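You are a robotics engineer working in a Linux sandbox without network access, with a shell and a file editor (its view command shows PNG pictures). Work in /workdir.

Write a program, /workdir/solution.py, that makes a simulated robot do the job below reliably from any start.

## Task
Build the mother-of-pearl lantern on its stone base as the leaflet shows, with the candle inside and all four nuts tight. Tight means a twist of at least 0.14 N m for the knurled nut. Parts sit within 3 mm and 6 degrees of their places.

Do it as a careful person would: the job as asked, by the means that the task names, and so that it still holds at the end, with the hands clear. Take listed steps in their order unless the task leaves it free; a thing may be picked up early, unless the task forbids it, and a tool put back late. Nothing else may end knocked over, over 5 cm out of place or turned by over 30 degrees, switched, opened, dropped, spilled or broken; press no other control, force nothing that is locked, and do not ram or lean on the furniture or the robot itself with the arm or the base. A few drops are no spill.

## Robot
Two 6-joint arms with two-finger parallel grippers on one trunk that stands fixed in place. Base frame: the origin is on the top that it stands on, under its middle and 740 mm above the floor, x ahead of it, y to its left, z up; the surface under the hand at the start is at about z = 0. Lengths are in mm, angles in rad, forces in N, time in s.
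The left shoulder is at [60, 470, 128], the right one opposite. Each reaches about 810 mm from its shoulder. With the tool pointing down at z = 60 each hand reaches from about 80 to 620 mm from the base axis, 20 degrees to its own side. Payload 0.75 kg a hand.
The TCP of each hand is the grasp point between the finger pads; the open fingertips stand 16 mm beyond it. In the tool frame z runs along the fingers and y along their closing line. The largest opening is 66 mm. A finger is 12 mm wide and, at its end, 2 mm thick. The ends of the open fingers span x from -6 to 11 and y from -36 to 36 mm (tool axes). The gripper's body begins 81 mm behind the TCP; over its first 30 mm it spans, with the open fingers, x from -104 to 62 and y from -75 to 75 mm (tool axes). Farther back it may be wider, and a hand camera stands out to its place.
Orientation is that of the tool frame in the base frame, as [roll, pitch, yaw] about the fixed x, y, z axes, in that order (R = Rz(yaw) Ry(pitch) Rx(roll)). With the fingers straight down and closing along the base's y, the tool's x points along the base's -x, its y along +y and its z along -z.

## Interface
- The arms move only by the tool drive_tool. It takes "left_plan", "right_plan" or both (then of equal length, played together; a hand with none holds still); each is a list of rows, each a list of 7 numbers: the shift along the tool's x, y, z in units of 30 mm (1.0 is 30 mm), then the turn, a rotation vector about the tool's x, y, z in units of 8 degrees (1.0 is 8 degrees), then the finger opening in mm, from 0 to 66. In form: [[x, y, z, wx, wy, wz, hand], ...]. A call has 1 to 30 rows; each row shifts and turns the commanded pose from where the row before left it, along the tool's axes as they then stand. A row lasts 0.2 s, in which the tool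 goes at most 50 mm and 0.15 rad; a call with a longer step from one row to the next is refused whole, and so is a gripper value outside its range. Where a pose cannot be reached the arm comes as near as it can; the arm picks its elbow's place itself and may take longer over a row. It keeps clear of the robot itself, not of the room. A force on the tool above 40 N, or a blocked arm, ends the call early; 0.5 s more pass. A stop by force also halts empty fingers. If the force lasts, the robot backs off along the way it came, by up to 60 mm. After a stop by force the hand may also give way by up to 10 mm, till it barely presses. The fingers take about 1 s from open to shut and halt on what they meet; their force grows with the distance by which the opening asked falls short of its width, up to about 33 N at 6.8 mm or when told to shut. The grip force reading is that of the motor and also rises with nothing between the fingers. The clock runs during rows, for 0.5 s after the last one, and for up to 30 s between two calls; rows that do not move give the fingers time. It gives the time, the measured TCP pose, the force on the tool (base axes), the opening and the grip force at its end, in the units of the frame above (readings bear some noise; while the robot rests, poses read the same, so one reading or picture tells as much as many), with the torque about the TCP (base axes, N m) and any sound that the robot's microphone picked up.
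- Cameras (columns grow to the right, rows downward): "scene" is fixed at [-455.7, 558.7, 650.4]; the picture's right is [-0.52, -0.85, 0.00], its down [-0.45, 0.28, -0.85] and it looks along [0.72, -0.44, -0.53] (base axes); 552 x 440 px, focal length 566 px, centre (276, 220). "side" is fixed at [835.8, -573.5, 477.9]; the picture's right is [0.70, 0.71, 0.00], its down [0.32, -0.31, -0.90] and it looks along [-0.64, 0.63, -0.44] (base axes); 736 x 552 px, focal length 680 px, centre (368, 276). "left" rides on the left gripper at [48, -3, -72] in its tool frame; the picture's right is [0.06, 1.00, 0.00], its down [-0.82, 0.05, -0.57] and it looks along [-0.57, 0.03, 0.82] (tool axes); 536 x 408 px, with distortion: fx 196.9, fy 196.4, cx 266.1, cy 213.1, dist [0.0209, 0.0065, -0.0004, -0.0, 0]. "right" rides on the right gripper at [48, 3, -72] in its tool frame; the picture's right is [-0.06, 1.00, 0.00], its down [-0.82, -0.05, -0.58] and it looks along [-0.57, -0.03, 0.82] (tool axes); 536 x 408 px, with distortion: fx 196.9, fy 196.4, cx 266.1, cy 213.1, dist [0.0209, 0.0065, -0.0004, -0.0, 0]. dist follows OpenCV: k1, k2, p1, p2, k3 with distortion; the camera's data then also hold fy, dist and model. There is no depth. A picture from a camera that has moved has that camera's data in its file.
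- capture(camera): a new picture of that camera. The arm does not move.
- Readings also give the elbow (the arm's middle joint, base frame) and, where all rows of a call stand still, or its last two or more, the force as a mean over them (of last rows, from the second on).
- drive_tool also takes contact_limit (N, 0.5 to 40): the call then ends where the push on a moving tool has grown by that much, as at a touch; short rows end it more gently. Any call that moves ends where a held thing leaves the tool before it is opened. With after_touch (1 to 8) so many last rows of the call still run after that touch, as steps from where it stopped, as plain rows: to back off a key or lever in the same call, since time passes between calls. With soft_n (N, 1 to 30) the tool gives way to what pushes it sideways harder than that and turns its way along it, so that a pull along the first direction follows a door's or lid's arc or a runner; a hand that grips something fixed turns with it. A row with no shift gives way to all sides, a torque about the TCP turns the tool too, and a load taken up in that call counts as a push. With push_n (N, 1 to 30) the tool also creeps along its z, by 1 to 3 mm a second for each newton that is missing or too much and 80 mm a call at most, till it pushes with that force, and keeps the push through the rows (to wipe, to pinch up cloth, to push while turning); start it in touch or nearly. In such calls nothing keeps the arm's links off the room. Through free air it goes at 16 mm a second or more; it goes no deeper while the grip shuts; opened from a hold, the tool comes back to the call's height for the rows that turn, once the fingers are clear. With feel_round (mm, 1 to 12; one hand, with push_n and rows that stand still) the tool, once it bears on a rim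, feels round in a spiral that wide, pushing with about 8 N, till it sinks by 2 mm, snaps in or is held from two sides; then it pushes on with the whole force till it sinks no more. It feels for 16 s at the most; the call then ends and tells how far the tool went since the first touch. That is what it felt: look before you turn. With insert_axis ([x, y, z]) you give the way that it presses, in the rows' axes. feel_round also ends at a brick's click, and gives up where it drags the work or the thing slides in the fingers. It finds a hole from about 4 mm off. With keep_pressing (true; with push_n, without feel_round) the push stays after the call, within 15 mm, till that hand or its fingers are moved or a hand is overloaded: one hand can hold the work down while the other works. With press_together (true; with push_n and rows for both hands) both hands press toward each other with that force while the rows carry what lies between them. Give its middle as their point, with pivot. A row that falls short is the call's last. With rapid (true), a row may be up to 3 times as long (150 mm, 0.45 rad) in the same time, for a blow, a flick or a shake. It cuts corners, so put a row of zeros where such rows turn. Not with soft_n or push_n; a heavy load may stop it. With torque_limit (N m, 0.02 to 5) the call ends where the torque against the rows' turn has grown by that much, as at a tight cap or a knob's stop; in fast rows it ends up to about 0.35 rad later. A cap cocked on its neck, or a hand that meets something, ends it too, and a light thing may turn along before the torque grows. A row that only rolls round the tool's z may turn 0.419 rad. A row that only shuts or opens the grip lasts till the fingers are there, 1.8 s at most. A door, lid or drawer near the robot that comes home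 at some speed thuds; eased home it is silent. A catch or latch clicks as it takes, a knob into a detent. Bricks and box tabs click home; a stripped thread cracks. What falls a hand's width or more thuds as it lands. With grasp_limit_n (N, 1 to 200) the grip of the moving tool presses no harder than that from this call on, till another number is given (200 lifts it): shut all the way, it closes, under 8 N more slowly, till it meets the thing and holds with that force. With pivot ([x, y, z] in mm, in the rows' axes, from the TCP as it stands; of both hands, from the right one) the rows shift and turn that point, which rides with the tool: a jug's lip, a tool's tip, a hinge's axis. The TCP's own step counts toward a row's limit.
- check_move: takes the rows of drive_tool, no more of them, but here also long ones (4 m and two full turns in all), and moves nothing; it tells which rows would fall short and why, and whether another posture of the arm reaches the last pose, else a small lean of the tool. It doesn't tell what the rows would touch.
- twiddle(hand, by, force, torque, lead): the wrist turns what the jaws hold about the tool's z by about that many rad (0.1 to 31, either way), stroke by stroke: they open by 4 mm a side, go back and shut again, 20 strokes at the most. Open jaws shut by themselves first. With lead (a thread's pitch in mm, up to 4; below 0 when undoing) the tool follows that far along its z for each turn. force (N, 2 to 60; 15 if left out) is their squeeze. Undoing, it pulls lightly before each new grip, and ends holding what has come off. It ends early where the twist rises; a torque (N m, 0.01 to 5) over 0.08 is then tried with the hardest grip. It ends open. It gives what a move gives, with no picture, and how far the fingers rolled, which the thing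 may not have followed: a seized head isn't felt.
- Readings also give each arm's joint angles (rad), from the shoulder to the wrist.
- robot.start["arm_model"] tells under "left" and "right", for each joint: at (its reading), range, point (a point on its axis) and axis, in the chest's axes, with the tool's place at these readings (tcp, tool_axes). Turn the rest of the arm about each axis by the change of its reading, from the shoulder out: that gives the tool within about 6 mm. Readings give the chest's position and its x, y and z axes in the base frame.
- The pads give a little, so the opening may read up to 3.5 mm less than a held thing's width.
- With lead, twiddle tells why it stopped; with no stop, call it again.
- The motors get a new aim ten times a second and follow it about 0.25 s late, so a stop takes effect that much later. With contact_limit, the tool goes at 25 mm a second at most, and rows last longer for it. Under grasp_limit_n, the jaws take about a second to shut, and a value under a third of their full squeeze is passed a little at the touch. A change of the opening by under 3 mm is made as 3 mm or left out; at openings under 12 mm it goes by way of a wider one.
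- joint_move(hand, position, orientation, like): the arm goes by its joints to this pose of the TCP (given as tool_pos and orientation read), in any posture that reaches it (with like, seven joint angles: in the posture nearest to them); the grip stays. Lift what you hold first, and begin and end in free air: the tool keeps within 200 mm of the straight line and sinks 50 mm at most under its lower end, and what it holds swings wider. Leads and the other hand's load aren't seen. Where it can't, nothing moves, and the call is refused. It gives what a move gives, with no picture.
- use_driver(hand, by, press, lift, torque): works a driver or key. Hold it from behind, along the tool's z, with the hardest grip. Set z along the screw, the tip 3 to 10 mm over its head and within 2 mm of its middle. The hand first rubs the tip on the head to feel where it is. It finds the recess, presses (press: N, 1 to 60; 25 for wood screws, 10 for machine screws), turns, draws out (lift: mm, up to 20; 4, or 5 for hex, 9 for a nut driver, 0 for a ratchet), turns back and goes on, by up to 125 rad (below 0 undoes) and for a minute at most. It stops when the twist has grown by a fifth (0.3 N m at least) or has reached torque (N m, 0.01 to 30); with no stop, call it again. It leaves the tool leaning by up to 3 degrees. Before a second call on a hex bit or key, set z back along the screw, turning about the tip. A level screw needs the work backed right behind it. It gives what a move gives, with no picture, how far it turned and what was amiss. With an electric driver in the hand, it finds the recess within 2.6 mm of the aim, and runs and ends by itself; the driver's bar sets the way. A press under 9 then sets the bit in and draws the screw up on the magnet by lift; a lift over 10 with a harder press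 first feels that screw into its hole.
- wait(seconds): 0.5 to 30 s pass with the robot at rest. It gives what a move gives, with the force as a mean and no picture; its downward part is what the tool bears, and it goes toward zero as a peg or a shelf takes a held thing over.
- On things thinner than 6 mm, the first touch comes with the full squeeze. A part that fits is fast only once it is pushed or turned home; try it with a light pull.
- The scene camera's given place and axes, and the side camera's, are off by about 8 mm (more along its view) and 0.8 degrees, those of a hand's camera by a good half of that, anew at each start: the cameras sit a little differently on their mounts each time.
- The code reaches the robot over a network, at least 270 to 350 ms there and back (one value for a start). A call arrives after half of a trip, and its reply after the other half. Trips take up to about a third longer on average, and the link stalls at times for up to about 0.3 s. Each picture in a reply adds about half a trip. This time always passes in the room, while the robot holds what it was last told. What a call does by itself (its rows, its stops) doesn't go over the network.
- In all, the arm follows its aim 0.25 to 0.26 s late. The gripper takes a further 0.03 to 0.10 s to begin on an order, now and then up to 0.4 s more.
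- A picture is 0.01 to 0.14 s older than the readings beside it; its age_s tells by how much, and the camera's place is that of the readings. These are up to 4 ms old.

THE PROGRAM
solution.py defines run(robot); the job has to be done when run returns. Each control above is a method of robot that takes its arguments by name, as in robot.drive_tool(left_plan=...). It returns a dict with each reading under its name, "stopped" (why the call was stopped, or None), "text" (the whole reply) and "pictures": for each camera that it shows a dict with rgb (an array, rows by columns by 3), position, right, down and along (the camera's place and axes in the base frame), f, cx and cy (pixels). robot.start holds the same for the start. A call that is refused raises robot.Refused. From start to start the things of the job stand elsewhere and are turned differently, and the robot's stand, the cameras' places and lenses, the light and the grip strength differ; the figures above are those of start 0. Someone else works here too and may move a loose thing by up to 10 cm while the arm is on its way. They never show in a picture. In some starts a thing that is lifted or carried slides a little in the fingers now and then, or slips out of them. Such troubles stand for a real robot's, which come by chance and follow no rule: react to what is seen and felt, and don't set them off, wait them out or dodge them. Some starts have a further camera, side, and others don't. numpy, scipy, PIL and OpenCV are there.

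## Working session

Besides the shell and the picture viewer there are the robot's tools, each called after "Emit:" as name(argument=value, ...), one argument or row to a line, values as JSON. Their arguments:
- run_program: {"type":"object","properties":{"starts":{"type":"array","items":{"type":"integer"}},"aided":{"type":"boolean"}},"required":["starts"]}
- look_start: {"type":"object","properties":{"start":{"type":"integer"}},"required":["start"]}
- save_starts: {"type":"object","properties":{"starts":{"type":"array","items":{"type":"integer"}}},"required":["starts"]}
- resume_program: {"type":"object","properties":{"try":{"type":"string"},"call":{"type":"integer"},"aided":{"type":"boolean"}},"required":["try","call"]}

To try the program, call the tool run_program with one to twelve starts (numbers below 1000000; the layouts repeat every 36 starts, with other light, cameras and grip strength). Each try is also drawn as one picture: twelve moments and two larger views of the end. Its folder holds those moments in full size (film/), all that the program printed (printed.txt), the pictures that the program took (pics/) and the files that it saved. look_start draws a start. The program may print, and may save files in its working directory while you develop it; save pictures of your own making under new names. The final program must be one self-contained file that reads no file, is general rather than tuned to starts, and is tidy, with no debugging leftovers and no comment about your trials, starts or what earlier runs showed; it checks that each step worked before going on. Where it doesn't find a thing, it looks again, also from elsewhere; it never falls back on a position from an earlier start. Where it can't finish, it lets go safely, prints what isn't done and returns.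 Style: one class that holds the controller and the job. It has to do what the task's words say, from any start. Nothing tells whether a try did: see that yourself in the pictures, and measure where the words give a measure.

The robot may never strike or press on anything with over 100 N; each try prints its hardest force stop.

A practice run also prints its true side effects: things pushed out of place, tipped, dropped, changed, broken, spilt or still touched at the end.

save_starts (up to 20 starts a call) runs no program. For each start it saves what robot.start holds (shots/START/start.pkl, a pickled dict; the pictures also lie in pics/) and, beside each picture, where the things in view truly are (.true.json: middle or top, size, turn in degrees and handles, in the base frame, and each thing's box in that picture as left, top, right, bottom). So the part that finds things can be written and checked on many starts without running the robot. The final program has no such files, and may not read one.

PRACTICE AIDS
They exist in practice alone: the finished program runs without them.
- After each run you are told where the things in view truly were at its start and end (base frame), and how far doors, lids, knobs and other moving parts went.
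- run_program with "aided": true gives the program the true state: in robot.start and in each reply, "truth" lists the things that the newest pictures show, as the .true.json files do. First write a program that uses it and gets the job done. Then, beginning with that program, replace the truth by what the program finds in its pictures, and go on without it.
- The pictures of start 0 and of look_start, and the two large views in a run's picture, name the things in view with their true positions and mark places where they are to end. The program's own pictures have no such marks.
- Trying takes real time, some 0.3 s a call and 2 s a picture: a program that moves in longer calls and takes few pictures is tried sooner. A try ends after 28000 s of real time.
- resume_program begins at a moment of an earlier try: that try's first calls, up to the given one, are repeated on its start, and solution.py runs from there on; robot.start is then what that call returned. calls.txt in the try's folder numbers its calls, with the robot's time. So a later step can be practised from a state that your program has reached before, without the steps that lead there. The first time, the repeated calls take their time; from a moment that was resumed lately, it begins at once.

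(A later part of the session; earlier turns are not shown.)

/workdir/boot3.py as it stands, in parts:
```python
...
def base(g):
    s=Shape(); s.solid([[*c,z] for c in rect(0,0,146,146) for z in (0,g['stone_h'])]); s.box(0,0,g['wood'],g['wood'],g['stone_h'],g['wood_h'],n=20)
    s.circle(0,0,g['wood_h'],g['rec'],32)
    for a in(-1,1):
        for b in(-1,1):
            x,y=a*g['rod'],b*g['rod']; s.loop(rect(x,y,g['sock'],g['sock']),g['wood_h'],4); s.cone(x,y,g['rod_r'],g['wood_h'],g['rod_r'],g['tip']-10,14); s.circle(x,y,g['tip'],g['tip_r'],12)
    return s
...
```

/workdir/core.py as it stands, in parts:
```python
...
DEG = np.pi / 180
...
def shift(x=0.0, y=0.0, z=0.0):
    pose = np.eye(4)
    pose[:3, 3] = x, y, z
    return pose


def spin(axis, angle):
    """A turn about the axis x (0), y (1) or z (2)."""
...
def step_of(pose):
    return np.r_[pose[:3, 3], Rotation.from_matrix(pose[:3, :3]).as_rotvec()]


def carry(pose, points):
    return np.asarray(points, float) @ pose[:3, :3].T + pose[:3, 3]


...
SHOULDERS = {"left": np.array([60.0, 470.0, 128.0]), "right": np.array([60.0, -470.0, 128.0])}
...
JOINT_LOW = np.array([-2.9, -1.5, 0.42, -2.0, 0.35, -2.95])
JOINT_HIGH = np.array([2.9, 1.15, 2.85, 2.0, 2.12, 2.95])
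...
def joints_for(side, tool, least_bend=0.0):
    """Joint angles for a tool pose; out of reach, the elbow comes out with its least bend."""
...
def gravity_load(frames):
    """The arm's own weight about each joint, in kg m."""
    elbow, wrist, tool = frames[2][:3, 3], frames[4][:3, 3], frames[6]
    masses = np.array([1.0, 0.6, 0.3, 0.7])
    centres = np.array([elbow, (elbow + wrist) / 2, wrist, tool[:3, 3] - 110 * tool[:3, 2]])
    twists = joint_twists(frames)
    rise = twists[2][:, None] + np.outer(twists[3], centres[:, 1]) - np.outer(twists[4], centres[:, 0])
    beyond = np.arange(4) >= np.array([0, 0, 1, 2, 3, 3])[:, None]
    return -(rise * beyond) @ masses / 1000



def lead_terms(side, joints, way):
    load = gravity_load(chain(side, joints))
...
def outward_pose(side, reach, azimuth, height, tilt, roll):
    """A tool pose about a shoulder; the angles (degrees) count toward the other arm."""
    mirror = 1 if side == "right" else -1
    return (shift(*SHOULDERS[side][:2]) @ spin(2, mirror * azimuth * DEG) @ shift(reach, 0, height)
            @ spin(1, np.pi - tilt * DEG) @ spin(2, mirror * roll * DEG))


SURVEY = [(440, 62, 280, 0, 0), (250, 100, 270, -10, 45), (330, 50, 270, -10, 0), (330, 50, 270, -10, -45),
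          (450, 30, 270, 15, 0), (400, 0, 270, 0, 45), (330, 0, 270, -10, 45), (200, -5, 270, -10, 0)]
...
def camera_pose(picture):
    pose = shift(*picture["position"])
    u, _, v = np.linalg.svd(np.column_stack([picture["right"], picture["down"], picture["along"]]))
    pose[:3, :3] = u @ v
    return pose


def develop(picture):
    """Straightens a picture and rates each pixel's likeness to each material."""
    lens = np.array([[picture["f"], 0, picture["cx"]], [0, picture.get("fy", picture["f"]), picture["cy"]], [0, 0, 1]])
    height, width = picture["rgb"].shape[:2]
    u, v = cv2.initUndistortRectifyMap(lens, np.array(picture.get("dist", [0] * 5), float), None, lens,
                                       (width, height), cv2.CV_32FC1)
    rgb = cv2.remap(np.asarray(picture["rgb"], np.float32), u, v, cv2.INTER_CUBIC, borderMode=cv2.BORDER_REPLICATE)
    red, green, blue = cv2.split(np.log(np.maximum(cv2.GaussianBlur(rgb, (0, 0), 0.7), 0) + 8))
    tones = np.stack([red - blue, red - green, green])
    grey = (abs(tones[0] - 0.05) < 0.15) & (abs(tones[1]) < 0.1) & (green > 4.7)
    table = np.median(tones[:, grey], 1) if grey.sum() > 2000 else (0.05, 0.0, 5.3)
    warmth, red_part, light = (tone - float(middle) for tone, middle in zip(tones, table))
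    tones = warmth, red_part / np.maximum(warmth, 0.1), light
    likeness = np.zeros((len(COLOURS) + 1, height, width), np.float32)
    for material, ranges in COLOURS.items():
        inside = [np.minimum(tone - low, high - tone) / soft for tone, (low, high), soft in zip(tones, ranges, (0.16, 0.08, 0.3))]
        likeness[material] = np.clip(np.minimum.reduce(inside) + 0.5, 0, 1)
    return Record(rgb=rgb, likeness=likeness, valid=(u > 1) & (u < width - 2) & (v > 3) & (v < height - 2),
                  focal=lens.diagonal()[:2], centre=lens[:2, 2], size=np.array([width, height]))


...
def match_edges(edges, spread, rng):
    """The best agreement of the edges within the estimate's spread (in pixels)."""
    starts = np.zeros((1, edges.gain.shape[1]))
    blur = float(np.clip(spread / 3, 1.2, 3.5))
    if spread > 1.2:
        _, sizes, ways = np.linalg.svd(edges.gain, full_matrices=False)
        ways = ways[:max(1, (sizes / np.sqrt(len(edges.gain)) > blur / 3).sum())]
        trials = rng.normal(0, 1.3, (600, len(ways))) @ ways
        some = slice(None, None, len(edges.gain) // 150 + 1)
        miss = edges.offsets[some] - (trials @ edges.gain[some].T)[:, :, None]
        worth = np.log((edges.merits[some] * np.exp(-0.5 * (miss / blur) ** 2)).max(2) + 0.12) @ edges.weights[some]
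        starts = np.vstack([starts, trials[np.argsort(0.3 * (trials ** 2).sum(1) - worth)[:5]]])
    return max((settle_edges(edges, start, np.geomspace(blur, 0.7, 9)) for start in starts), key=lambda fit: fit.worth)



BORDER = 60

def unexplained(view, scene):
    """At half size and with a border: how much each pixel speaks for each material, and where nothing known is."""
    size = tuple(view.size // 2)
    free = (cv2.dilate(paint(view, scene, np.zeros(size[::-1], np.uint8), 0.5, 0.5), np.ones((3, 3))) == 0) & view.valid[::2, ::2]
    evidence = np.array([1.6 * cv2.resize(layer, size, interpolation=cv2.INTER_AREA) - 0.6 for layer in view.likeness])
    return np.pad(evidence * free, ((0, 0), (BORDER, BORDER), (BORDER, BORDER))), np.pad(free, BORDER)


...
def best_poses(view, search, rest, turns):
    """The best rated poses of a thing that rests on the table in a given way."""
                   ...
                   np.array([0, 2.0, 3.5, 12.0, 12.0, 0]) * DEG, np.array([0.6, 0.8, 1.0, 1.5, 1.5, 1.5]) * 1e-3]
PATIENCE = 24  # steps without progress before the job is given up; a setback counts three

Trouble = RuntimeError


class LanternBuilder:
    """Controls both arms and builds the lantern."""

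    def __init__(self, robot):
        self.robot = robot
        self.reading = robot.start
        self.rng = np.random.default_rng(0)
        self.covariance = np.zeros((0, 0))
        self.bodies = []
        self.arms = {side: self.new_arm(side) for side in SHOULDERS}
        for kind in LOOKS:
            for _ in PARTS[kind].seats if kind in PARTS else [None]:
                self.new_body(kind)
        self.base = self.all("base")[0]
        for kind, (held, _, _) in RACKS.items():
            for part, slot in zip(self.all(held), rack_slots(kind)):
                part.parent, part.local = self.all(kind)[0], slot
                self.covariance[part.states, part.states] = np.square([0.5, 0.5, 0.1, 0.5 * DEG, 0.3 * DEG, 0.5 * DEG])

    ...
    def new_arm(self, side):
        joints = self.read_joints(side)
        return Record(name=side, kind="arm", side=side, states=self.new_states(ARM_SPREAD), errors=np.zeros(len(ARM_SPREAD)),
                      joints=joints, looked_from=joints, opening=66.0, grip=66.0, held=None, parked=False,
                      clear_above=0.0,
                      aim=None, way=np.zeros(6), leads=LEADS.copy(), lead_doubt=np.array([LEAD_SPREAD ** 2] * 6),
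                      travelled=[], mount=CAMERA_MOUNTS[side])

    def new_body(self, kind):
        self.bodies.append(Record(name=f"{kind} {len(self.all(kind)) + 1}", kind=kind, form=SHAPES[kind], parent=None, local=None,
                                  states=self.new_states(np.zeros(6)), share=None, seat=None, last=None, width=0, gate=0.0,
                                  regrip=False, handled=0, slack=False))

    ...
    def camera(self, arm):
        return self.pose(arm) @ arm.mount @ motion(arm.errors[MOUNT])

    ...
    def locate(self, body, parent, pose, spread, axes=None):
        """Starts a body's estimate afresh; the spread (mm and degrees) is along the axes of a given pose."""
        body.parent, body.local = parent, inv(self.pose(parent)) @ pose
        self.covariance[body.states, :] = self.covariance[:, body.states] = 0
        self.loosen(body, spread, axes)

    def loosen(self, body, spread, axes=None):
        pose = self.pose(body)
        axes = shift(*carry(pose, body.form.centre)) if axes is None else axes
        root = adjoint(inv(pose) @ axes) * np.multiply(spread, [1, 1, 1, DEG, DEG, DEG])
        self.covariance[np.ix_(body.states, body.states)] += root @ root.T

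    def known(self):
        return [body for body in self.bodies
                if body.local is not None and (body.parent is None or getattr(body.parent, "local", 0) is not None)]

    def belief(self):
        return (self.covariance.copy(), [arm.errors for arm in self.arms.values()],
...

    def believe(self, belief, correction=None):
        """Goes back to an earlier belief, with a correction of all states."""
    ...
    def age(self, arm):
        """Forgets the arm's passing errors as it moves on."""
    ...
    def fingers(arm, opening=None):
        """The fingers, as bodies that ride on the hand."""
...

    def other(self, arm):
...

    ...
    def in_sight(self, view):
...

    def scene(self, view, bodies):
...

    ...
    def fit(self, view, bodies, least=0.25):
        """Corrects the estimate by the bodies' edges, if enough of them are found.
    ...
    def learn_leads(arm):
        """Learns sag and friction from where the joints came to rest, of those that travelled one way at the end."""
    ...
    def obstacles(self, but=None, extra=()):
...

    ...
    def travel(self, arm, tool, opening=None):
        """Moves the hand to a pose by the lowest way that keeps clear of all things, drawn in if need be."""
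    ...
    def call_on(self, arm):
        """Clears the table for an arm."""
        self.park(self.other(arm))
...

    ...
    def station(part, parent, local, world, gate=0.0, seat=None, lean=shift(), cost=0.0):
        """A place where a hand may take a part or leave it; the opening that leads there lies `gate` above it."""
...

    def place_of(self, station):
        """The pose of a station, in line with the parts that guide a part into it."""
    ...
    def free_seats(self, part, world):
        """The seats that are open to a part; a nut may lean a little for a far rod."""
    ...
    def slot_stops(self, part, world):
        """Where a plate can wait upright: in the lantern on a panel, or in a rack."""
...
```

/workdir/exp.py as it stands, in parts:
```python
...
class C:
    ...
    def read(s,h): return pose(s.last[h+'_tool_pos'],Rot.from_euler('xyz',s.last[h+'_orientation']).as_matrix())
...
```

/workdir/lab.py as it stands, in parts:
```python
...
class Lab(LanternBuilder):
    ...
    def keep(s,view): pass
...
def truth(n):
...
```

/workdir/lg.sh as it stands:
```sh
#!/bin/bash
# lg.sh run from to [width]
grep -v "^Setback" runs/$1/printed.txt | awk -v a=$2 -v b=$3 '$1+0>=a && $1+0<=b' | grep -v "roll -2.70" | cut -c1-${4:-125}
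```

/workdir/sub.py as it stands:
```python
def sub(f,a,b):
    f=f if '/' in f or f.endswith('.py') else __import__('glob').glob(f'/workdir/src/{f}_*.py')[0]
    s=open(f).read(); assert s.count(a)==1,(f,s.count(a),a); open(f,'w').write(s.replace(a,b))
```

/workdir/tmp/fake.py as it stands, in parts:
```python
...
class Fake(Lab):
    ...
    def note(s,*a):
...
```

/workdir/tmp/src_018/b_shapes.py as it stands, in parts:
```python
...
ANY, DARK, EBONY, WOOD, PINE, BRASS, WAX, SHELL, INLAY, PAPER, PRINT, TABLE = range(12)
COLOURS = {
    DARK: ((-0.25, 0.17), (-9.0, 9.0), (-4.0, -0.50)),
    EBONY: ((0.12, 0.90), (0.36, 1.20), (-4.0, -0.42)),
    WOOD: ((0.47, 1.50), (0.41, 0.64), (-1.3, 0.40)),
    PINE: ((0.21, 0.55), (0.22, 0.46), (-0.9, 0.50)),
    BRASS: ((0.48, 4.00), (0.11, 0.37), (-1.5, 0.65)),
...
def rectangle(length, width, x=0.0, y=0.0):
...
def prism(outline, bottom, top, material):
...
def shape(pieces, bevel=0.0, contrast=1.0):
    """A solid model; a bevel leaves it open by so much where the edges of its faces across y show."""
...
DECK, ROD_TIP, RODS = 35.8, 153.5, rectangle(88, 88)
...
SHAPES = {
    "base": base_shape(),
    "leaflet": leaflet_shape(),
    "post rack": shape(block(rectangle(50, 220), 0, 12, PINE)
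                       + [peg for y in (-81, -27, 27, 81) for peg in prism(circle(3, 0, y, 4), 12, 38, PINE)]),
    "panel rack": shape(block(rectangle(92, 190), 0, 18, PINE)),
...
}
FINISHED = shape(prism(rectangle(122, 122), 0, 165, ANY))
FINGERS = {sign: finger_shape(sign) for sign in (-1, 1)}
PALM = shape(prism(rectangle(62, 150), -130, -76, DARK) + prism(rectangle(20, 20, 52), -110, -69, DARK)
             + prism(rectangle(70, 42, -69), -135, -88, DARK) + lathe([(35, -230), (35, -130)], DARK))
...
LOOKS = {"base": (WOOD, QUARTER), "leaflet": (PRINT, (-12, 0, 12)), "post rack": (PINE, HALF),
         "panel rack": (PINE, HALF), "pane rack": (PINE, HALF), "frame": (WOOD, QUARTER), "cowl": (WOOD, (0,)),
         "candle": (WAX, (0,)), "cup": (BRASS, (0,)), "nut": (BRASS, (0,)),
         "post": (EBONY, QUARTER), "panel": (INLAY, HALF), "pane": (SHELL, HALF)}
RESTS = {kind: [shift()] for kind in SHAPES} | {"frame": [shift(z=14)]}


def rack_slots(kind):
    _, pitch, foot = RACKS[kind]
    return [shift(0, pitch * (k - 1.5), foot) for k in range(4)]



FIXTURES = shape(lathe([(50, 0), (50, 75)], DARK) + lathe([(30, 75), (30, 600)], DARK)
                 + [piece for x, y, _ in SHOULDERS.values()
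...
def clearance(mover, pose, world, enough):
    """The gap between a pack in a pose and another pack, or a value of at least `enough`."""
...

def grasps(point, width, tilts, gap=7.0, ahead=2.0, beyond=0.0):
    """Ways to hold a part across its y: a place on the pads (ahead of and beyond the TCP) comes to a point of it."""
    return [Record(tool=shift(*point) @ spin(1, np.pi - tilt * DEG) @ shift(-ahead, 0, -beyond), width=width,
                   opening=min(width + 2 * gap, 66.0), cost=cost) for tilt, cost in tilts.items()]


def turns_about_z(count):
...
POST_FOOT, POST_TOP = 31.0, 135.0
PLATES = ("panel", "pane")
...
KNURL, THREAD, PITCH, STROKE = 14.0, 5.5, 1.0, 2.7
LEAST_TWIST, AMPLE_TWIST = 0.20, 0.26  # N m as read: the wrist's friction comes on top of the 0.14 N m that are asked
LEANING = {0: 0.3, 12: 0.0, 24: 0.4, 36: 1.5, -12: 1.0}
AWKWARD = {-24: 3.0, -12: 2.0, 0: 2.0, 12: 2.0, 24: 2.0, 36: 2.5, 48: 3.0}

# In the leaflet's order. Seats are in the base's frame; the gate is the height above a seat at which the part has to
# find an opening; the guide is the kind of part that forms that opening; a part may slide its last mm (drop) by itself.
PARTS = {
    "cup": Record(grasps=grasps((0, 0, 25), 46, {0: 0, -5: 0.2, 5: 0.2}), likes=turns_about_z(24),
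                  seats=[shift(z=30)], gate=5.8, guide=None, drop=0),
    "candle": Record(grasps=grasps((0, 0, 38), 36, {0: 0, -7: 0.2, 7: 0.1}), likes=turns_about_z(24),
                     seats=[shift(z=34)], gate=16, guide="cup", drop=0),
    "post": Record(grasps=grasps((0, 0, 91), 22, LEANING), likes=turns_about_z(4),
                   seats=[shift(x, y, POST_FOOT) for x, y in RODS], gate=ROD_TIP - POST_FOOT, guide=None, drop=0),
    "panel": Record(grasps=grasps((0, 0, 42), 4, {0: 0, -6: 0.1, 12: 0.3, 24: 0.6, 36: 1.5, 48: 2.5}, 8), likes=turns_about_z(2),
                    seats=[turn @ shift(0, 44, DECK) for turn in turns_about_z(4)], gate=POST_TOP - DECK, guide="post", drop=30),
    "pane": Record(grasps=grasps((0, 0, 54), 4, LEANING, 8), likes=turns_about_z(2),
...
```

```bash
cd /workdir; python - <<'E'
import sys; sys.path[:0]=['/workdir']
from lab import *
for t in truth(0): print({k:v for k,v in t.items() if k not in('box','handles')})
E
python ov.py 018_start49 861 866 869 cols=3
```

```text
{'name': 'candle cup', 'centre': [158.0, 177.0, 10.0], 'size': [46.0, 46.0, 20.0], 'yaw': -43.0, 'tilt': 0, 'foot_top_z': [0.0, 20.0]}
{'name': 'pillar candle', 'centre': [370.0, 475.0, 20.0], 'size': [36.0, 36.0, 40.0], 'yaw': -20.0, 'tilt': 0, 'foot_top_z': [0.0, 40.0]}
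{'name': 'corner post', 'centre': [293.0, 359.0, 64.0], 'size': [22.0, 22.0, 104.0], 'yaw': -91.0, 'tilt': 0, 'foot_top_z': [12.0, 116.0]}
{'name': 'corner post', 'centre': [292.0, 305.0, 64.0], 'size': [22.0, 22.0, 104.0], 'yaw': -91.0, 'tilt': 0, 'foot_top_z': [12.0, 116.0]}
{'name': 'corner post', 'centre': [290.0, 251.0, 64.0], 'size': [22.0, 22.0, 104.0], 'yaw': -91.0, 'tilt': 0, 'foot_top_z': [12.0, 116.0]}
{'name': 'corner post', 'centre': [289.0, 197.0, 64.0], 'size': [22.0, 22.0, 104.0], 'yaw': -91.0, 'tilt': 0, 'foot_top_z': [12.0, 116.0]}
{'name': 'carved panel', 'centre': [380.0, 304.0, 25.0], 'size': [72.0, 4.0, 40.0], 'yaw': 0.0, 'tilt': 0, 'foot_top_z': [5.0, 45.0]}
{'name': 'carved panel', 'centre': [380.0, 258.0, 25.0], 'size': [72.0, 4.0, 40.0], 'yaw': 0.0, 'tilt': 0, 'foot_top_z': [5.0, 45.0]}
{'name': 'carved panel', 'centre': [380.0, 212.0, 25.0], 'size': [72.0, 4.0, 40.0], 'yaw': 0.0, 'tilt': 0, 'foot_top_z': [5.0, 45.0]}
{'name': 'carved panel', 'centre': [380.0, 166.0, 25.0], 'size': [72.0, 4.0, 40.0], 'yaw': 0.0, 'tilt': 0, 'foot_top_z': [5.0, 45.0]}
{'name': 'shell pane', 'centre': [379.0, -128.0, 34.0], 'size': [72.0, 4.0, 58.0], 'yaw': -4.0, 'tilt': 0, 'foot_top_z': [5.0, 63.0]}
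{'name': 'shell pane', 'centre': [376.0, -174.0, 34.0], 'size': [72.0, 4.0, 58.0], 'yaw': -4.0, 'tilt': 0, 'foot_top_z': [5.0, 63.0]}
{'name': 'shell pane', 'centre': [373.0, -220.0, 34.0], 'size': [72.0, 4.0, 58.0], 'yaw': -4.0, 'tilt': 0, 'foot_top_z': [5.0, 63.0]}
{'name': 'shell pane', 'centre': [370.0, -266.0, 34.0], 'size': [72.0, 4.0, 58.0], 'yaw': -4.0, 'tilt': 0, 'foot_top_z': [5.0, 63.0]}
{'name': 'top frame', 'centre': [232.0, -315.0, 19.0], 'size': [120.0, 120.0, 10.0], 'yaw': -79.0, 'tilt': 0, 'foot_top_z': [14.0, 24.0]}
{'name': 'copper cowl', 'centre': [118.0, 323.0, 26.0], 'size': [72.0, 72.0, 51.0], 'yaw': 162.0, 'tilt': 0, 'foot_top_z': [0.0, 51.0]}
```

View /workdir/tmp/a.jpg

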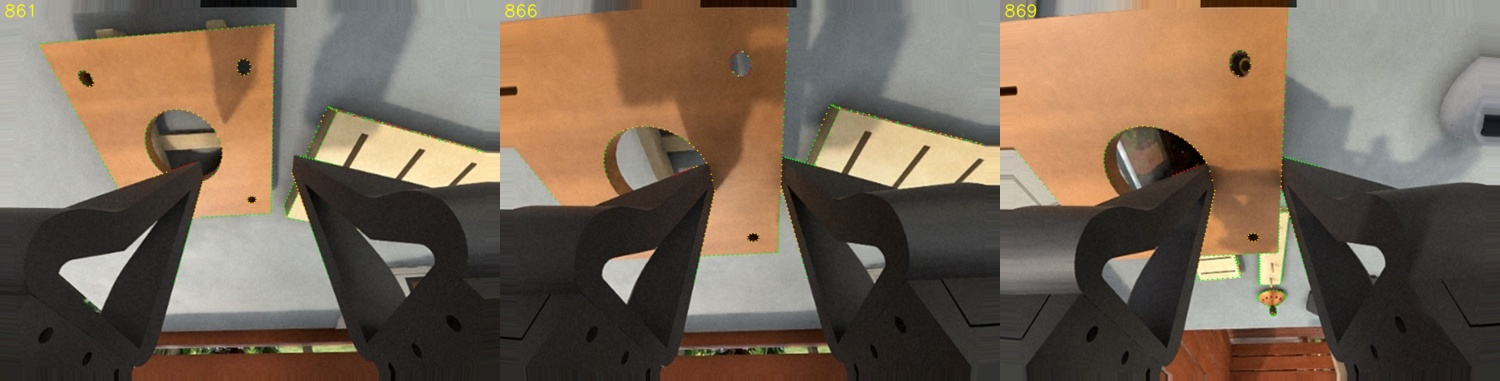

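```bash
cd /workdir && cat > tmp/lefts.py <<'E'
import re,glob,numpy as np,sys,collections
D=collections.defaultdict(list)
for run in sorted(glob.glob('/workdir/runs/%s_*'%sys.argv[1])):
    cur=None
    for l in open(run+'/printed.txt'):
        if ' LEAVE ' in l: cur=[]; k=l.split()[2]+(' stop' if 'seat None' in l else ''); D[k].append((run[-2:]+':'+l.split()[0],cur))
        elif re.match(r' *\d+ left \(',l): cur.append([float(x) for x in re.findall(r'-?\d+\.\d+',l)])
for k,v in D.items():
    v=[(n,np.array(c)) for n,c in v if c]
    sh=np.array([c[:,6].max() for n,c in v]); lat=np.array([np.hypot(*c[-1,:2]) for n,c in v]); z=np.array([c[-1,2] for n,c in v]); tl=np.array([np.hypot(*c[-1,3:5]) for n,c in v])
    print('%-12s n %2d share'%(k,len(v)),np.sort(sh)[:4],'med %.2f'%np.median(sh),'lat max %.1f z %.1f..%.1f tilt %.1f'%(lat.max(),z.min(),z.max(),tl.max()),v[sh.argmin()][0],v[abs(z).argmax()][0])
E
python tmp/lefts.py 018
```

```text
nut stop     n 13 share [0.56 0.65 0.75 0.76] med 0.86 lat max 4.0 z 0.0..0.0 tilt 0.0 58:842 36:65
cup          n 12 share [0.56 0.57 0.57 0.59] med 0.60 lat max 0.9 z -0.1..1.2 tilt 0.9 41:88 48:64
candle       n 12 share [0.5  0.59 0.59 0.6 ] med 0.61 lat max 1.6 z -1.2..-0.5 tilt 0.4 40:106 44:116
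post         n 48 share [0.43 0.43 0.44 0.45] med 0.54 lat max 0.5 z -0.1..0.1 tilt 0.4 40:126 36:161
post stop    n 13 share [0.57 0.58 0.62 0.62] med 0.64 lat max 1.6 z 0.0..0.0 tilt 0.0 39:232 36:215
panel        n 45 share [0.35 0.42 0.46 0.47] med 0.60 lat max 0.9 z -7.1..1.9 tilt 0.4 58:383 58:383
panel stop   n 28 share [0.34 0.38 0.42 0.44] med 0.53 lat max 1.2 z -0.4..1.0 tilt 0.9 40:307 47:376
pane         n 44 share [0.6  0.62 0.66 0.68] med 0.89 lat max 1.0 z -0.6..1.0 tilt 0.7 42:584 40:704
frame        n 11 share [0.63 0.65 0.67 0.67] med 0.68 lat max 1.1 z 0.1..0.6 tilt 0.3 47:699 42:685
nut          n 39 share [0.58 0.7  0.71 0.72] med 0.83 lat max 1.0 z 5.0..7.5 tilt 10.1 51:662 58:866
cowl         n  9 share [0.46 0.52 0.58 0.61] med 0.61 lat max 1.3 z -0.4..-0.0 tilt 0.2 40:1308 40:1308
cup stop     n  3 share [0.5  0.52 0.66] med 0.52 lat max 1.7 z 0.0..0.0 tilt 0.0 39:64 39:64
candle stop  n  1 share [0.57] med 0.57 lat max 1.3 z 0.0..0.0 tilt 0.0 39:109 39:109
cowl stop    n  1 share [0.71] med 0.71 lat max 0.6 z 0.0..0.0 tilt 0.0 40:1284 40:1284
pane stop    n  1 share [0.65] med 0.65 lat max 0.4 z 0.2..0.2 tilt 0.6 48:490 48:490
```

```bash
cd /workdir && ./lg.sh 018_start41 524 548 130; ./lg.sh 018_start42 534 560 130;  ./lg.sh 018_start58 523 575 130; ./lg.sh 018_start47 340 376 130;  ./lg.sh 018_start42 330 390 130 | tail -12
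```

```text
 524 held (0.2 0.2 -1.8 | 0.1 -1.0 -0.1) share 0.80
 524 LEAVE pane 1 right tilt 11 [284.  -1.  76.] seat 1 q [ 1.08  0.48  1.22  0.12  1.26 -0.43] cost 0.0 drop 0
 531 TROUBLE the pane has slid in the fingers
 531 LEAVE pane 1 right tilt 11 [284.  -0.  76.] seat 1 q [ 1.08  0.47  1.24  0.12  1.26 -0.43] cost 0.0 drop 0
 544   to 64.2: (-0.6 -0.9 63.3 | 0.0 0.1 -0.1) share 0.60 (0.2 -0.1 -0.0 | 0.0 -0.1 -0.1)
 547   to 54.2: (-0.1 -0.2 54.0 | -0.1 -0.2 -0.2) share 0.69 (-0.0 -0.0 0.2 | -0.1 0.4 -0.1)
 534 held (1.6 1.2 -0.2 | 0.8 -0.8 -0.7) share 0.63
 534 LEAVE pane 1 right tilt 11 [238. -50.  76.] seat 1 q [ 1.15  0.26  1.57  0.08  1.14 -0.47] cost 0.0 drop 0
 541 TROUBLE the pane has slid in the fingers
 541 LEAVE pane 1 right tilt 11 [238. -50.  76.] seat 1 q [ 1.15  0.25  1.54  0.07  1.18 -0.46] cost 0.0 drop 0
 554   to 64.2: (2.2 0.4 62.6 | 0.1 -1.8 -0.0) share 0.46 (-0.5 0.2 -0.3 | 0.0 1.9 -0.0)
 557   to 64.2: (-1.8 0.6 63.7 | 0.2 0.9 0.1) share 0.50 (-0.5 0.1 0.4 | 0.0 -0.9 0.0)
 560   to 64.2: (1.3 0.5 62.8 | -0.0 -1.0 -0.1) share 0.51 (-0.5 0.1 -0.2 | 0.1 1.4 -0.1)
 523 held (-0.8 0.1 0.3 | 0.1 0.7 0.1) share 0.66
 523 LEAVE pane 2 right tilt 13 [376. -52.  76.] seat 3 q [ 0.88  0.48  1.22  0.14  1.25 -0.7 ] cost 0.1 drop 0
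 532   to 64.2: (0.4 -1.5 63.7 | 0.0 -0.5 -0.2) share 0.43 (-0.1 0.0 -0.5 | 0.1 0.4 -0.0)
 535   to 64.2: (-0.8 -1.3 63.6 | -0.1 0.3 -0.2) share 0.56 (0.2 0.0 0.2 | -0.0 -0.1 0.0)
 538   to 64.2: (0.0 -0.5 63.9 | -0.0 0.1 -0.2) share 0.31 (0.0 0.0 0.1 | -0.1 0.0 0.0)
 541   to 54.2: (0.4 -0.2 52.8 | -0.1 0.9 0.0) share 0.34 (0.3 0.0 0.2 | -0.1 -0.6 0.0)
 544   to 42.2: (-0.1 -0.1 40.9 | -0.2 1.1 0.2) share 0.53 (0.4 0.0 0.2 | -0.1 -0.8 0.0)
 547   to -2.0: (-0.5 -0.7 8.9 | -0.6 -0.4 0.1) share 0.45 (0.4 0.0 8.9 | -0.1 0.3 -0.0)
 550   wiggle -2.0: (-0.8 -0.7 8.9 | -0.5 -0.6 -0.2) share 0.23 (-0.6 -0.0 8.9 | -0.1 0.3 -0.1)
 553   to 67.2: (-1.9 0.7 72.9 | -0.2 0.4 0.1) share 0.14 (-0.7 -0.1 7.4 | -0.2 -0.0 0.0)
 553 TROUBLE the pane has slid in the fingers
 554 LEAVE pane 2 right tilt 11 [376. -51.  76.] seat 3 q [ 0.89  0.51  1.2   0.12  1.26 -0.69] cost 0.1 drop 0
 562 TROUBLE the pane has slid in the fingers
 562 LEAVE pane 2 right tilt 15 [376. -51.  76.] seat 3 q [ 0.88  0.48  1.25  0.17  1.2  -0.72] cost 0.1 drop 0
 573   to 64.2: (-2.9 -1.0 67.3 | -0.1 0.8 0.1) share 0.25 (-0.5 -0.0 0.6 | 0.2 -0.8 -0.0)
 342   to 64.2: (-0.1 -0.3 62.7 | 0.0 0.5 0.3) share 0.58 (0.3 0.1 0.1 | 0.2 -0.3 0.0)
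 345   to 54.2: (-0.1 0.3 56.2 | 0.4 0.4 0.1) share 0.53 (0.4 0.1 -0.3 | 0.2 -0.5 -0.0)
 348   to 42.2: (-0.1 0.7 40.4 | 0.5 0.3 0.3) share 0.39 (0.3 0.1 -0.2 | 0.2 -0.2 -0.2)
 351   to -2.0: (0.9 0.7 2.0 | 0.7 0.3 0.1) share 0.34 (1.0 0.1 1.5 | 0.4 -0.8 -0.2)
 354   wiggle -2.0: (-1.1 -0.2 3.6 | 0.9 1.8 -0.4) share 0.36 (1.5 0.2 2.6 | 0.6 -1.8 -0.5)
 357   to 67.2: (-0.7 0.0 67.3 | 0.5 1.4 -0.1) share 0.59 (1.2 0.4 0.5 | 0.3 -1.3 -0.1)
 360   to 64.2: (-0.5 -0.3 61.8 | 0.0 -0.2 -0.1) share 0.52 (-0.6 -0.1 -0.4 | -0.0 0.3 -0.2)
 363   to 54.2: (0.2 0.6 53.0 | 0.1 -0.1 -0.1) share 0.52 (-0.7 -0.1 -0.8 | -0.2 0.2 -0.2)
 366   to 42.2: (-0.5 0.7 40.6 | 0.2 -0.1 -0.1) share 0.40 (-0.5 -0.2 -0.6 | -0.1 0.2 -0.3)
 369   to -2.0: (1.0 0.7 2.2 | 0.3 0.2 -0.2) share 0.31 (0.4 -0.2 1.2 | 0.1 -0.6 -0.3)
 372   wiggle -2.0: (-0.5 0.8 2.7 | 0.6 0.5 -0.7) share 0.34 (0.6 -0.1 1.7 | 0.2 -0.9 -0.5)
 375   to 67.2: (-0.4 -0.3 67.1 | 0.0 1.3 -0.7) share 0.57 (0.6 0.1 1.0 | 0.1 -1.2 -0.2)
 375 TROUBLE the panel has slid in the fingers
 376 LEAVE panel 1 left tilt 27 [235. -52.  76.] seat None q [-1.2   0.43  1.42 -0.17  0.86  0.49] cost 2.1 drop 0
 361   to 42.2: (-0.2 0.1 42.2 | -0.1 0.2 -0.3) share 0.45 (-0.2 -0.1 -0.7 | -0.3 -0.2 -0.1)
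 364   to -2.0: (1.1 0.8 2.1 | 0.2 0.2 -0.2) share 0.43 (0.5 -0.1 1.0 | -0.0 -0.6 -0.2)
 367   wiggle -2.0: (-0.0 0.5 2.6 | 0.4 0.6 -0.4) share 0.49 (0.6 -0.0 1.3 | 0.1 -1.1 -0.4)
 370   to 67.2: (0.2 0.3 66.6 | -0.1 0.3 0.1) share 0.74 (0.0 0.1 -0.0 | -0.1 -0.5 -0.1)
 373   to 64.2: (0.3 0.7 63.4 | -0.1 -0.1 0.2) share 0.69 (-0.3 -0.1 -0.3 | -0.2 0.1 -0.0)
 376   to 54.2: (0.2 0.8 55.8 | 0.0 0.1 0.1) share 0.59 (-0.0 -0.1 -0.4 | -0.2 -0.3 -0.1)
 379   to 42.2: (0.5 0.3 41.9 | -0.2 -0.1 0.1) share 0.45 (0.1 -0.2 -0.7 | -0.2 -0.1 -0.1)
 382   to -2.0: (0.4 0.7 2.0 | 0.2 -0.5 0.1) share 0.44 (0.7 -0.2 0.7 | 0.0 0.0 -0.1)
 385   wiggle -2.0: (-0.3 0.3 2.7 | 0.4 0.2 -0.1) share 0.45 (0.9 -0.1 1.2 | 0.2 -0.3 -0.4)
 388   to 67.2: (0.1 0.4 68.3 | -0.1 -0.0 0.3) share 0.72 (0.0 -0.0 -0.0 | -0.0 -0.1 -0.0)
 388 TROUBLE the panel does not go in
 388 LEAVE panel 3 left tilt 23 [238. -50.  76.] seat None q [-1.18  0.46  1.33 -0.19  1.    0.45] cost 0.0 drop 0
```

```bash
cd /workdir && cat > tmp/ed1.py <<'E'
import sys; sys.path.insert(0,'/workdir')
from sub import sub
# ---- shapes
sub('b','''RESTS = {kind: [shift()] for kind in SHAPES} | {"frame": [shift(z=14)]}

''','''

def lying(radius, length):
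    return shift(-length / 2, 0, radius) @ spin(1, np.pi / 2)


# How a thing may rest on the table, by its rank: the number of quarter turns that it is away from its seat's posture.
RESTS = {kind: {0: shift()} for kind in SHAPES} | {
    "frame": {0: shift(z=14)},
    "nut": {0: shift(), 1: lying(11, 21.6), 2: shift(z=21.6) @ spin(1, np.pi)},
    "cup": {0: shift(), 1: lying(23, 20)},
    "candle": {0: shift(), 1: lying(18, 40)},
    "post": {0: shift(), 1: lying(11, 104)},
    "panel": {2: shift(0, 20, 2) @ spin(0, np.pi / 2)},
    "pane": {2: shift(0, 29, 2) @ spin(0, np.pi / 2)},
}
ON_END = {"panel": lying(36, 40), "pane": lying(36, 58)}

''')
sub('b','''    return [shift(0, pitch * (k - 1.5), foot) for k in range(4)]



''','''    return [shift(0, pitch * (k - 1.5), foot) for k in range(4)]


''')
sub('b','''FINISHED = shape(prism(rectangle(122, 122), 0, 165, ANY))
''','''FINISHED = shape(prism(rectangle(122, 122), 0, 165, ANY))
STAND = shape(prism(rectangle(140, 140), 0, 14, ANY))  # what the frame lies on at first
''')
sub('b','''    return [Record(tool=shift(*point) @ spin(1, np.pi - tilt * DEG) @ shift(-ahead, 0, -beyond), width=width,
                   opening=min(width + 2 * gap, 66.0), cost=cost) for tilt, cost in tilts.items()]
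''','''    return [Record(tool=axes @ shift(*point) @ spin(1, np.pi - tilt * DEG) @ shift(-ahead, 0, -beyond), width=width,
                   opening=min(width + 2 * gap, 66.0), cost=cost, give=0) for tilt, cost in tilts.items()]
''')
sub('b','def grasps(point, width, tilts, gap=7.0, ahead=2.0, beyond=0.0):','def grasps(point, width, tilts, gap=7.0, ahead=2.0, beyond=0.0, axes=shift()):')
sub('b','''LEAST_TWIST, AMPLE_TWIST = 0.20, 0.26  # N m as read: the wrist's friction comes on top of the 0.14 N m that are asked
''','''LEAST_TWIST, AMPLE_TWIST = 0.18, 0.25  # N m as read: the wrist's friction comes on top of the 0.14 N m that are asked
''')
sub('b','''AWKWARD = {-24: 3.0, -12: 2.0, 0: 2.0, 12: 2.0, 24: 2.0, 36: 2.5, 48: 3.0}
''','''AWKWARD = {-24: 3.0, -12: 2.0, 0: 2.0, 12: 2.0, 24: 2.0, 36: 2.5, 48: 3.0}
TIPPING = {-60: 0.5, -45: 0.0, 45: 0.0, 60: 0.5, 90: 0.0, 132: 0.0, -132: 0.0}
''')
sub('b','''    "panel": Record(grasps=grasps((0, 0, 42), 4, {0: 0, -6: 0.1, 12: 0.3, 24: 0.6, 36: 1.5, 48: 2.5}, 8), likes=turns_about_z(2),
                    seats=[turn @ shift(0, 44, DECK) for turn in turns_about_z(4)], gate=POST_TOP - DECK, guide="post", drop=30),''',
'''    "panel": Record(grasps=[grasp for tilt in (0, -6, 12, 24, 36, 48)
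                            for grasp in grasps((min(tilt * 0.7, 10), 0, 42), 4, {tilt: abs(tilt) / 30}, 8)],
                    likes=turns_about_z(2), seats=[turn @ shift(0, 44, DECK) for turn in turns_about_z(4)],
                    gate=POST_TOP - DECK, guide="post", drop=48),''')
s=open('/workdir/src/b_shapes.py').read()
s+='''
# Grasps by which a fallen part is turned on the table or tipped up; a plate goes by its edges onto its end first.
TIPPING_GRASPS = {
    "cup": grasps((0, 0, 11), 46, TIPPING, beyond=6),
    "candle": grasps((0, 0, 24), 36, TIPPING, beyond=6),
    "post": grasps((0, 0, 72), 22, TIPPING, beyond=11),
    "nut": grasps((0, 0, KNURL), 22, TIPPING, beyond=11),
} | {kind: grasps((-22, 0, height - 12), 4, {45: 0}, 8, beyond=6)
     + grasps((0, 0, 52), height, TIPPING, beyond=17, axes=inv(ON_END[kind]) @ spin(2, np.pi / 2))
     for kind, height in (("panel", 40), ("pane", 58))}
'''
open('/workdir/src/b_shapes.py','w').write(s)
# ---- overexposure
sub('c','''    for material, ranges in COLOURS.items():
        inside = [np.minimum(tone - low, high - tone) / soft for tone, (low, high), soft in zip(tones, ranges, (0.16, 0.08, 0.3))]
''','''    glare = np.clip((rgb[:, :, 0] - 240) / 10, 0, 1)  # where red is cut off, a thing looks less warm and less red than it is
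    for material, ranges in COLOURS.items():
        inside = [np.minimum(tone - low + glare * loss * max(low, 0), high - tone) / soft
                  for tone, (low, high), soft, loss in zip(tones, ranges, (0.16, 0.08, 0.3), (0.4, 1.0, 0))]
''')
sub('d','PATIENCE = 24','PATIENCE = 40')
sub('d','''

Trouble = RuntimeError

''','''
Trouble = RuntimeError  # raised by a step that did not work

''')
sub('d','''        self.bodies = []
''','''        self.bodies, self.stands, self.setbacks = [], [], 0
''')
sub('d','''regrip=False, handled=0, slack=False))''','''rank=0, regrip=False, handled=0, slack=False))''')
sub('d','''                      joints=joints, looked_from=joints, opening=66.0, grip=66.0, held=None, parked=False,
                      clear_above=0.0,
''','''                      joints=joints, looked_from=joints, opening=66.0, grip=66.0, held=None, parked=False, clear_above=0.0,
''')
sub('a','''    return -(rise * beyond) @ masses / 1000



''','''    return -(rise * beyond) @ masses / 1000


''')
sub('c','''key=lambda fit: fit.worth)



''','''key=lambda fit: fit.worth)


''')
E
python tmp/ed1.py
cat > src/e_seeing.py <<'E'

    def all(self, kind):
        return [body for body in self.bodies if body.kind == kind]

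    def group(self, body):
        """A body with all that stands in it."""
        return [body] + [child for child in self.bodies if child.parent is body]

    def note_at(self, body, station, pose, spread):
        """Notes a thing as resting at a station: on the table, in a slot or in its seat."""
        body.seat, body.gate, body.rank = station.seat, station.gate, station.rank
        body.slack = body.kind == "nut" and station.seat is not None
        if body.slack:
            self.locate(body, self.base, self.place_of(station) @ shift(z=THREAD), [0.3, 0.3, 1.5, 0.5, 0.5, 0])
        elif station.parent:
            self.locate(body, station.parent, pose, [0.7, 0.7, spread, 0.5, 0.5, 1])
        else:
            is_round = len(LOOKS[body.kind][1]) == 1 and abs(pose[2, 2]) > 0.99
            self.locate(body, None, pose, [spread, spread, 0, 0, 0, 0 if is_round else spread * (0.7 + station.rank)])

    def lose(self, body):
        body.last = body.last if body.local is None else self.pose(body)
        body.parent, body.local, body.seat, body.slack = None, None, None, False

    def revisit(self, view):
        """Puts the estimate of an arm back to where it took a picture."""
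        view.arm.joints, view.arm.opening = view.joints, view.opening
        self.age(view.arm)

    def look(self, arm):
        """Takes a picture with a hand and corrects the estimate by all that is known in it."""
        picture = self.robot.capture(camera=arm.side)["pictures"][arm.side]
        view = develop(picture)
        view.arm, view.opening = arm, arm.opening
        view.joints = joints_for(arm.side, camera_pose(picture) @ inv(arm.mount))
        self.revisit(view)
        self.learn_leads(arm)
        arm.travelled = []
        self.fit(view, self.fingers(arm))
        if arm.held and arm.held.kind in PLATES:
            self.fit(view, [arm.held])
        elif arm.held:
            self.fit_held(view, arm.held)
        for body in self.known():
            if body.parent is None:
                self.loosen(body, [0.1, 0.1, 0, 0, 0, 0.03])
                self.fit(view, self.group(body))
        if self.other(arm).held:
            self.fit_held(view, self.other(arm).held)
        self.keep(view)  # DEV
        return view

    def fit_held(self, view, part):
        """Follows a part that may have slid between the fingers."""
        before, fits = self.belief(), []
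        for slide, swing in ((1.0, 1.5), (5, 8)):
            self.believe(before)
            self.loosen(part, [slide, 0.1, slide, 0.2, swing, 0.2], self.pose(part.parent))
            fits.append((self.fit(view, [part]) or 0, self.belief()))
        part.share, best = fits[1] if fits[1][0] > 1.25 * fits[0][0] else fits[0]
        self.believe(best)

    def sightings(self, views, body, rank):
        """The places on the table where a thing, resting in a given way, best explains what is left of some pictures."""
        rest, found = RESTS[body.kind][rank], []
        members = [(body.form, shift())] + [(child.form, child.local) for child in self.group(body)[1:]]
        turns = np.array(LOOKS[body.kind][1] if abs(rest[2, 2]) > 0.99 else range(0, 360, 30)) * DEG
        if body.last is not None and body.kind not in PARTS:
            turns = step_of(body.last)[5] + np.arange(-40, 41, 20) * DEG
        for view in views:
            self.revisit(view)
            search = Record(members=members, telling=LOOKS[body.kind][0], to_camera=inv(self.camera(view.arm)),
                            corners=np.vstack([carry(slot, form.corners) for form, slot in members]))
            search.evidence, search.free = unexplained(view, self.scene(view, self.in_sight(view)))
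            found += [Record(worth=worth, station=self.station(body, None, pose, None, rank=rank), view=view)
                      for worth, pose in best_poses(view, search, rest, turns) if worth > 0.25]
            if sum(sighting.worth > 0.7 for sighting in found) > 1:
                break
        return sorted(found, key=lambda sighting: -sighting.worth)[:5]

    def hideouts(self, part):
        """The free seats and slots right under the place where a part was last."""
        if part.kind not in PARTS or part.last is None or self.base.local is None:
            return []
        stations = self.free_seats(part, None, leans=(0,)) + sum(self.slot_stops(part, None, 0), [])
        return [station for station in stations if norm((self.place_of(station) - part.last)[:2, 3]) < 20]

    def discover(self, views, body):
        """Finds a thing in some pictures, at that one of its likely places which their edges bear out best."""
        now, guesses = [(arm, arm.joints, arm.opening) for arm in self.arms.values()], []
        if views:
            guesses += [[Record(worth=1.0, station=station, view=views[0])] for station in self.hideouts(body)]
            guesses += [self.sightings(views, body, rank) for rank in RESTS[body.kind] if rank == 0 or body.last is not None]
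        before, best = self.belief(), None
        for alike in guesses:
            for guess in alike:
                self.believe(before)
                self.note_at(body, guess.station, self.place_of(guess.station), 1 if guess.station.parent else 6)
                shares = []
                for view in [guess.view] + [view for view in views if view is not guess.view]:
                    self.revisit(view)
                    shares.append(self.fit(view, [body] if body.parent else self.group(body)))
                self.note("discover", body.name, self.pose(body)[:3, 3].round(), "rank", body.rank, "worth %.2f" % guess.worth, [round(float(s), 2) for s in shares if s])  # DEV
                merit = np.median([share for share in shares if share is not None] or [0])
                if merit > 0.3 and (body.parent or (shares[0] or 0) > 0.3):
                    if not best or merit > best.merit:
                        best = Record(merit=merit, station=guess.station, belief=self.belief())
                    break
        if best:
            self.note_at(body, best.station, self.place_of(best.station), 0)
        else:
            body.seat, body.slack = None, False
        self.believe(best.belief if best else before)
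        for arm, joints, opening in now:
            arm.joints, arm.opening = joints, opening
        return bool(best)

    def look_from(self, arm, tool):
        """The view from a pose, as a list that is empty if the hand does not get there."""
        try:
            self.call_on(arm)
            self.travel(arm, tool, 66)
        except Trouble as trouble:
            print(f"A view is left out: {trouble}.")
            return []
        return [self.look(arm)]

    def survey(self, again=False):
        """Looks over the whole table with both hands, from other poses each time, and finds what is not known."""
        views = []
        for arm in self.arms.values():
            for place in SURVEY:
                place = place + again * self.rng.uniform([-50, 0, 0, -5, -60], [0, 15, 20, 5, 60])
                views += self.look_from(arm, outward_pose(arm.side, *place))
        for body in self.bodies:
            if body.local is None:
                self.discover(views, body)

    def vantage(self, arm, point, asides, dips, distances, rate, rooms):
        """The best rated pose from which a hand's camera looks at a point and that keeps some (pack, room) pairs clear."""
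        homeward, options = np.arctan2(*(point[:2] - SHOULDERS[arm.side][:2])[::-1]), []
        for aside, dip, distance, roll in itertools.product(asides, dips, distances, range(0, 360, 30)):
            sight = shift(*point) @ spin(2, homeward + aside * DEG) @ spin(1, (90 + dip) * DEG)
            tool = sight @ spin(2, roll * DEG) @ shift(z=-distance) @ spin(1, 18 * DEG) @ shift(*-arm.mount[:3, 3])
            joints = joints_for(arm.side, tool)
            if np.minimum(joints - JOINT_LOW, JOINT_HIGH - joints).min() > 0.15:
                options.append((rate(distance, sight[:3, 2]) + 25 * norm(joints[3:] - arm.joints[3:]), tool))
        hand = self.hand(arm, 66)
        for _, tool in sorted(options, key=lambda option: option[0]):
            if carry(tool, hand.corners)[:, 2].min() > 45 and all(clearance(hand, tool, world, room) >= room for world, room in rooms):
                return tool
        return None

    def inspect(self, body, distance):
        """Views of a thing's place from up to three sides, from about some distance."""
        point = carry(body.last if body.local is None else self.pose(body), body.form.centre)
        arm = min(self.arms.values(), key=lambda arm: norm(point[:2] - SHOULDERS[arm.side][:2]))
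        rooms, views = [(self.obstacles(extra=[Record(form=FINISHED, parent=self.base, local=shift())] * (self.base.local is not None)), 25)], []
        for aside in (-75, 0, 75):
            tool = self.vantage(arm, point, aside + np.array([-30, 0, 30]), (45, 60, 75), distance * np.array([1, 1.2, 1.5, 1.9, 2.4]),
                                lambda away, sight: 2 * away + 100 * abs(sight[2] + 0.87), rooms)
            views += [] if tool is None else self.look_from(arm, tool)
        return views

    def find_again(self, body):
        """Looks for a lost thing around its last place, and then everywhere; a close look tells how a part rests."""
        if body.last is None or not self.discover(self.inspect(body, 280), body):
            self.survey(again=True)
        if body.local is not None and body.kind in PARTS:
            rough, views = Record(**vars(body)), self.inspect(body, 140 + body.form.radius)
            self.lose(body)
            self.discover(views, body)
        if body.local is None:
            raise Trouble(f"the {body.kind} is not to be seen")
E
```

```text
(no output)
```

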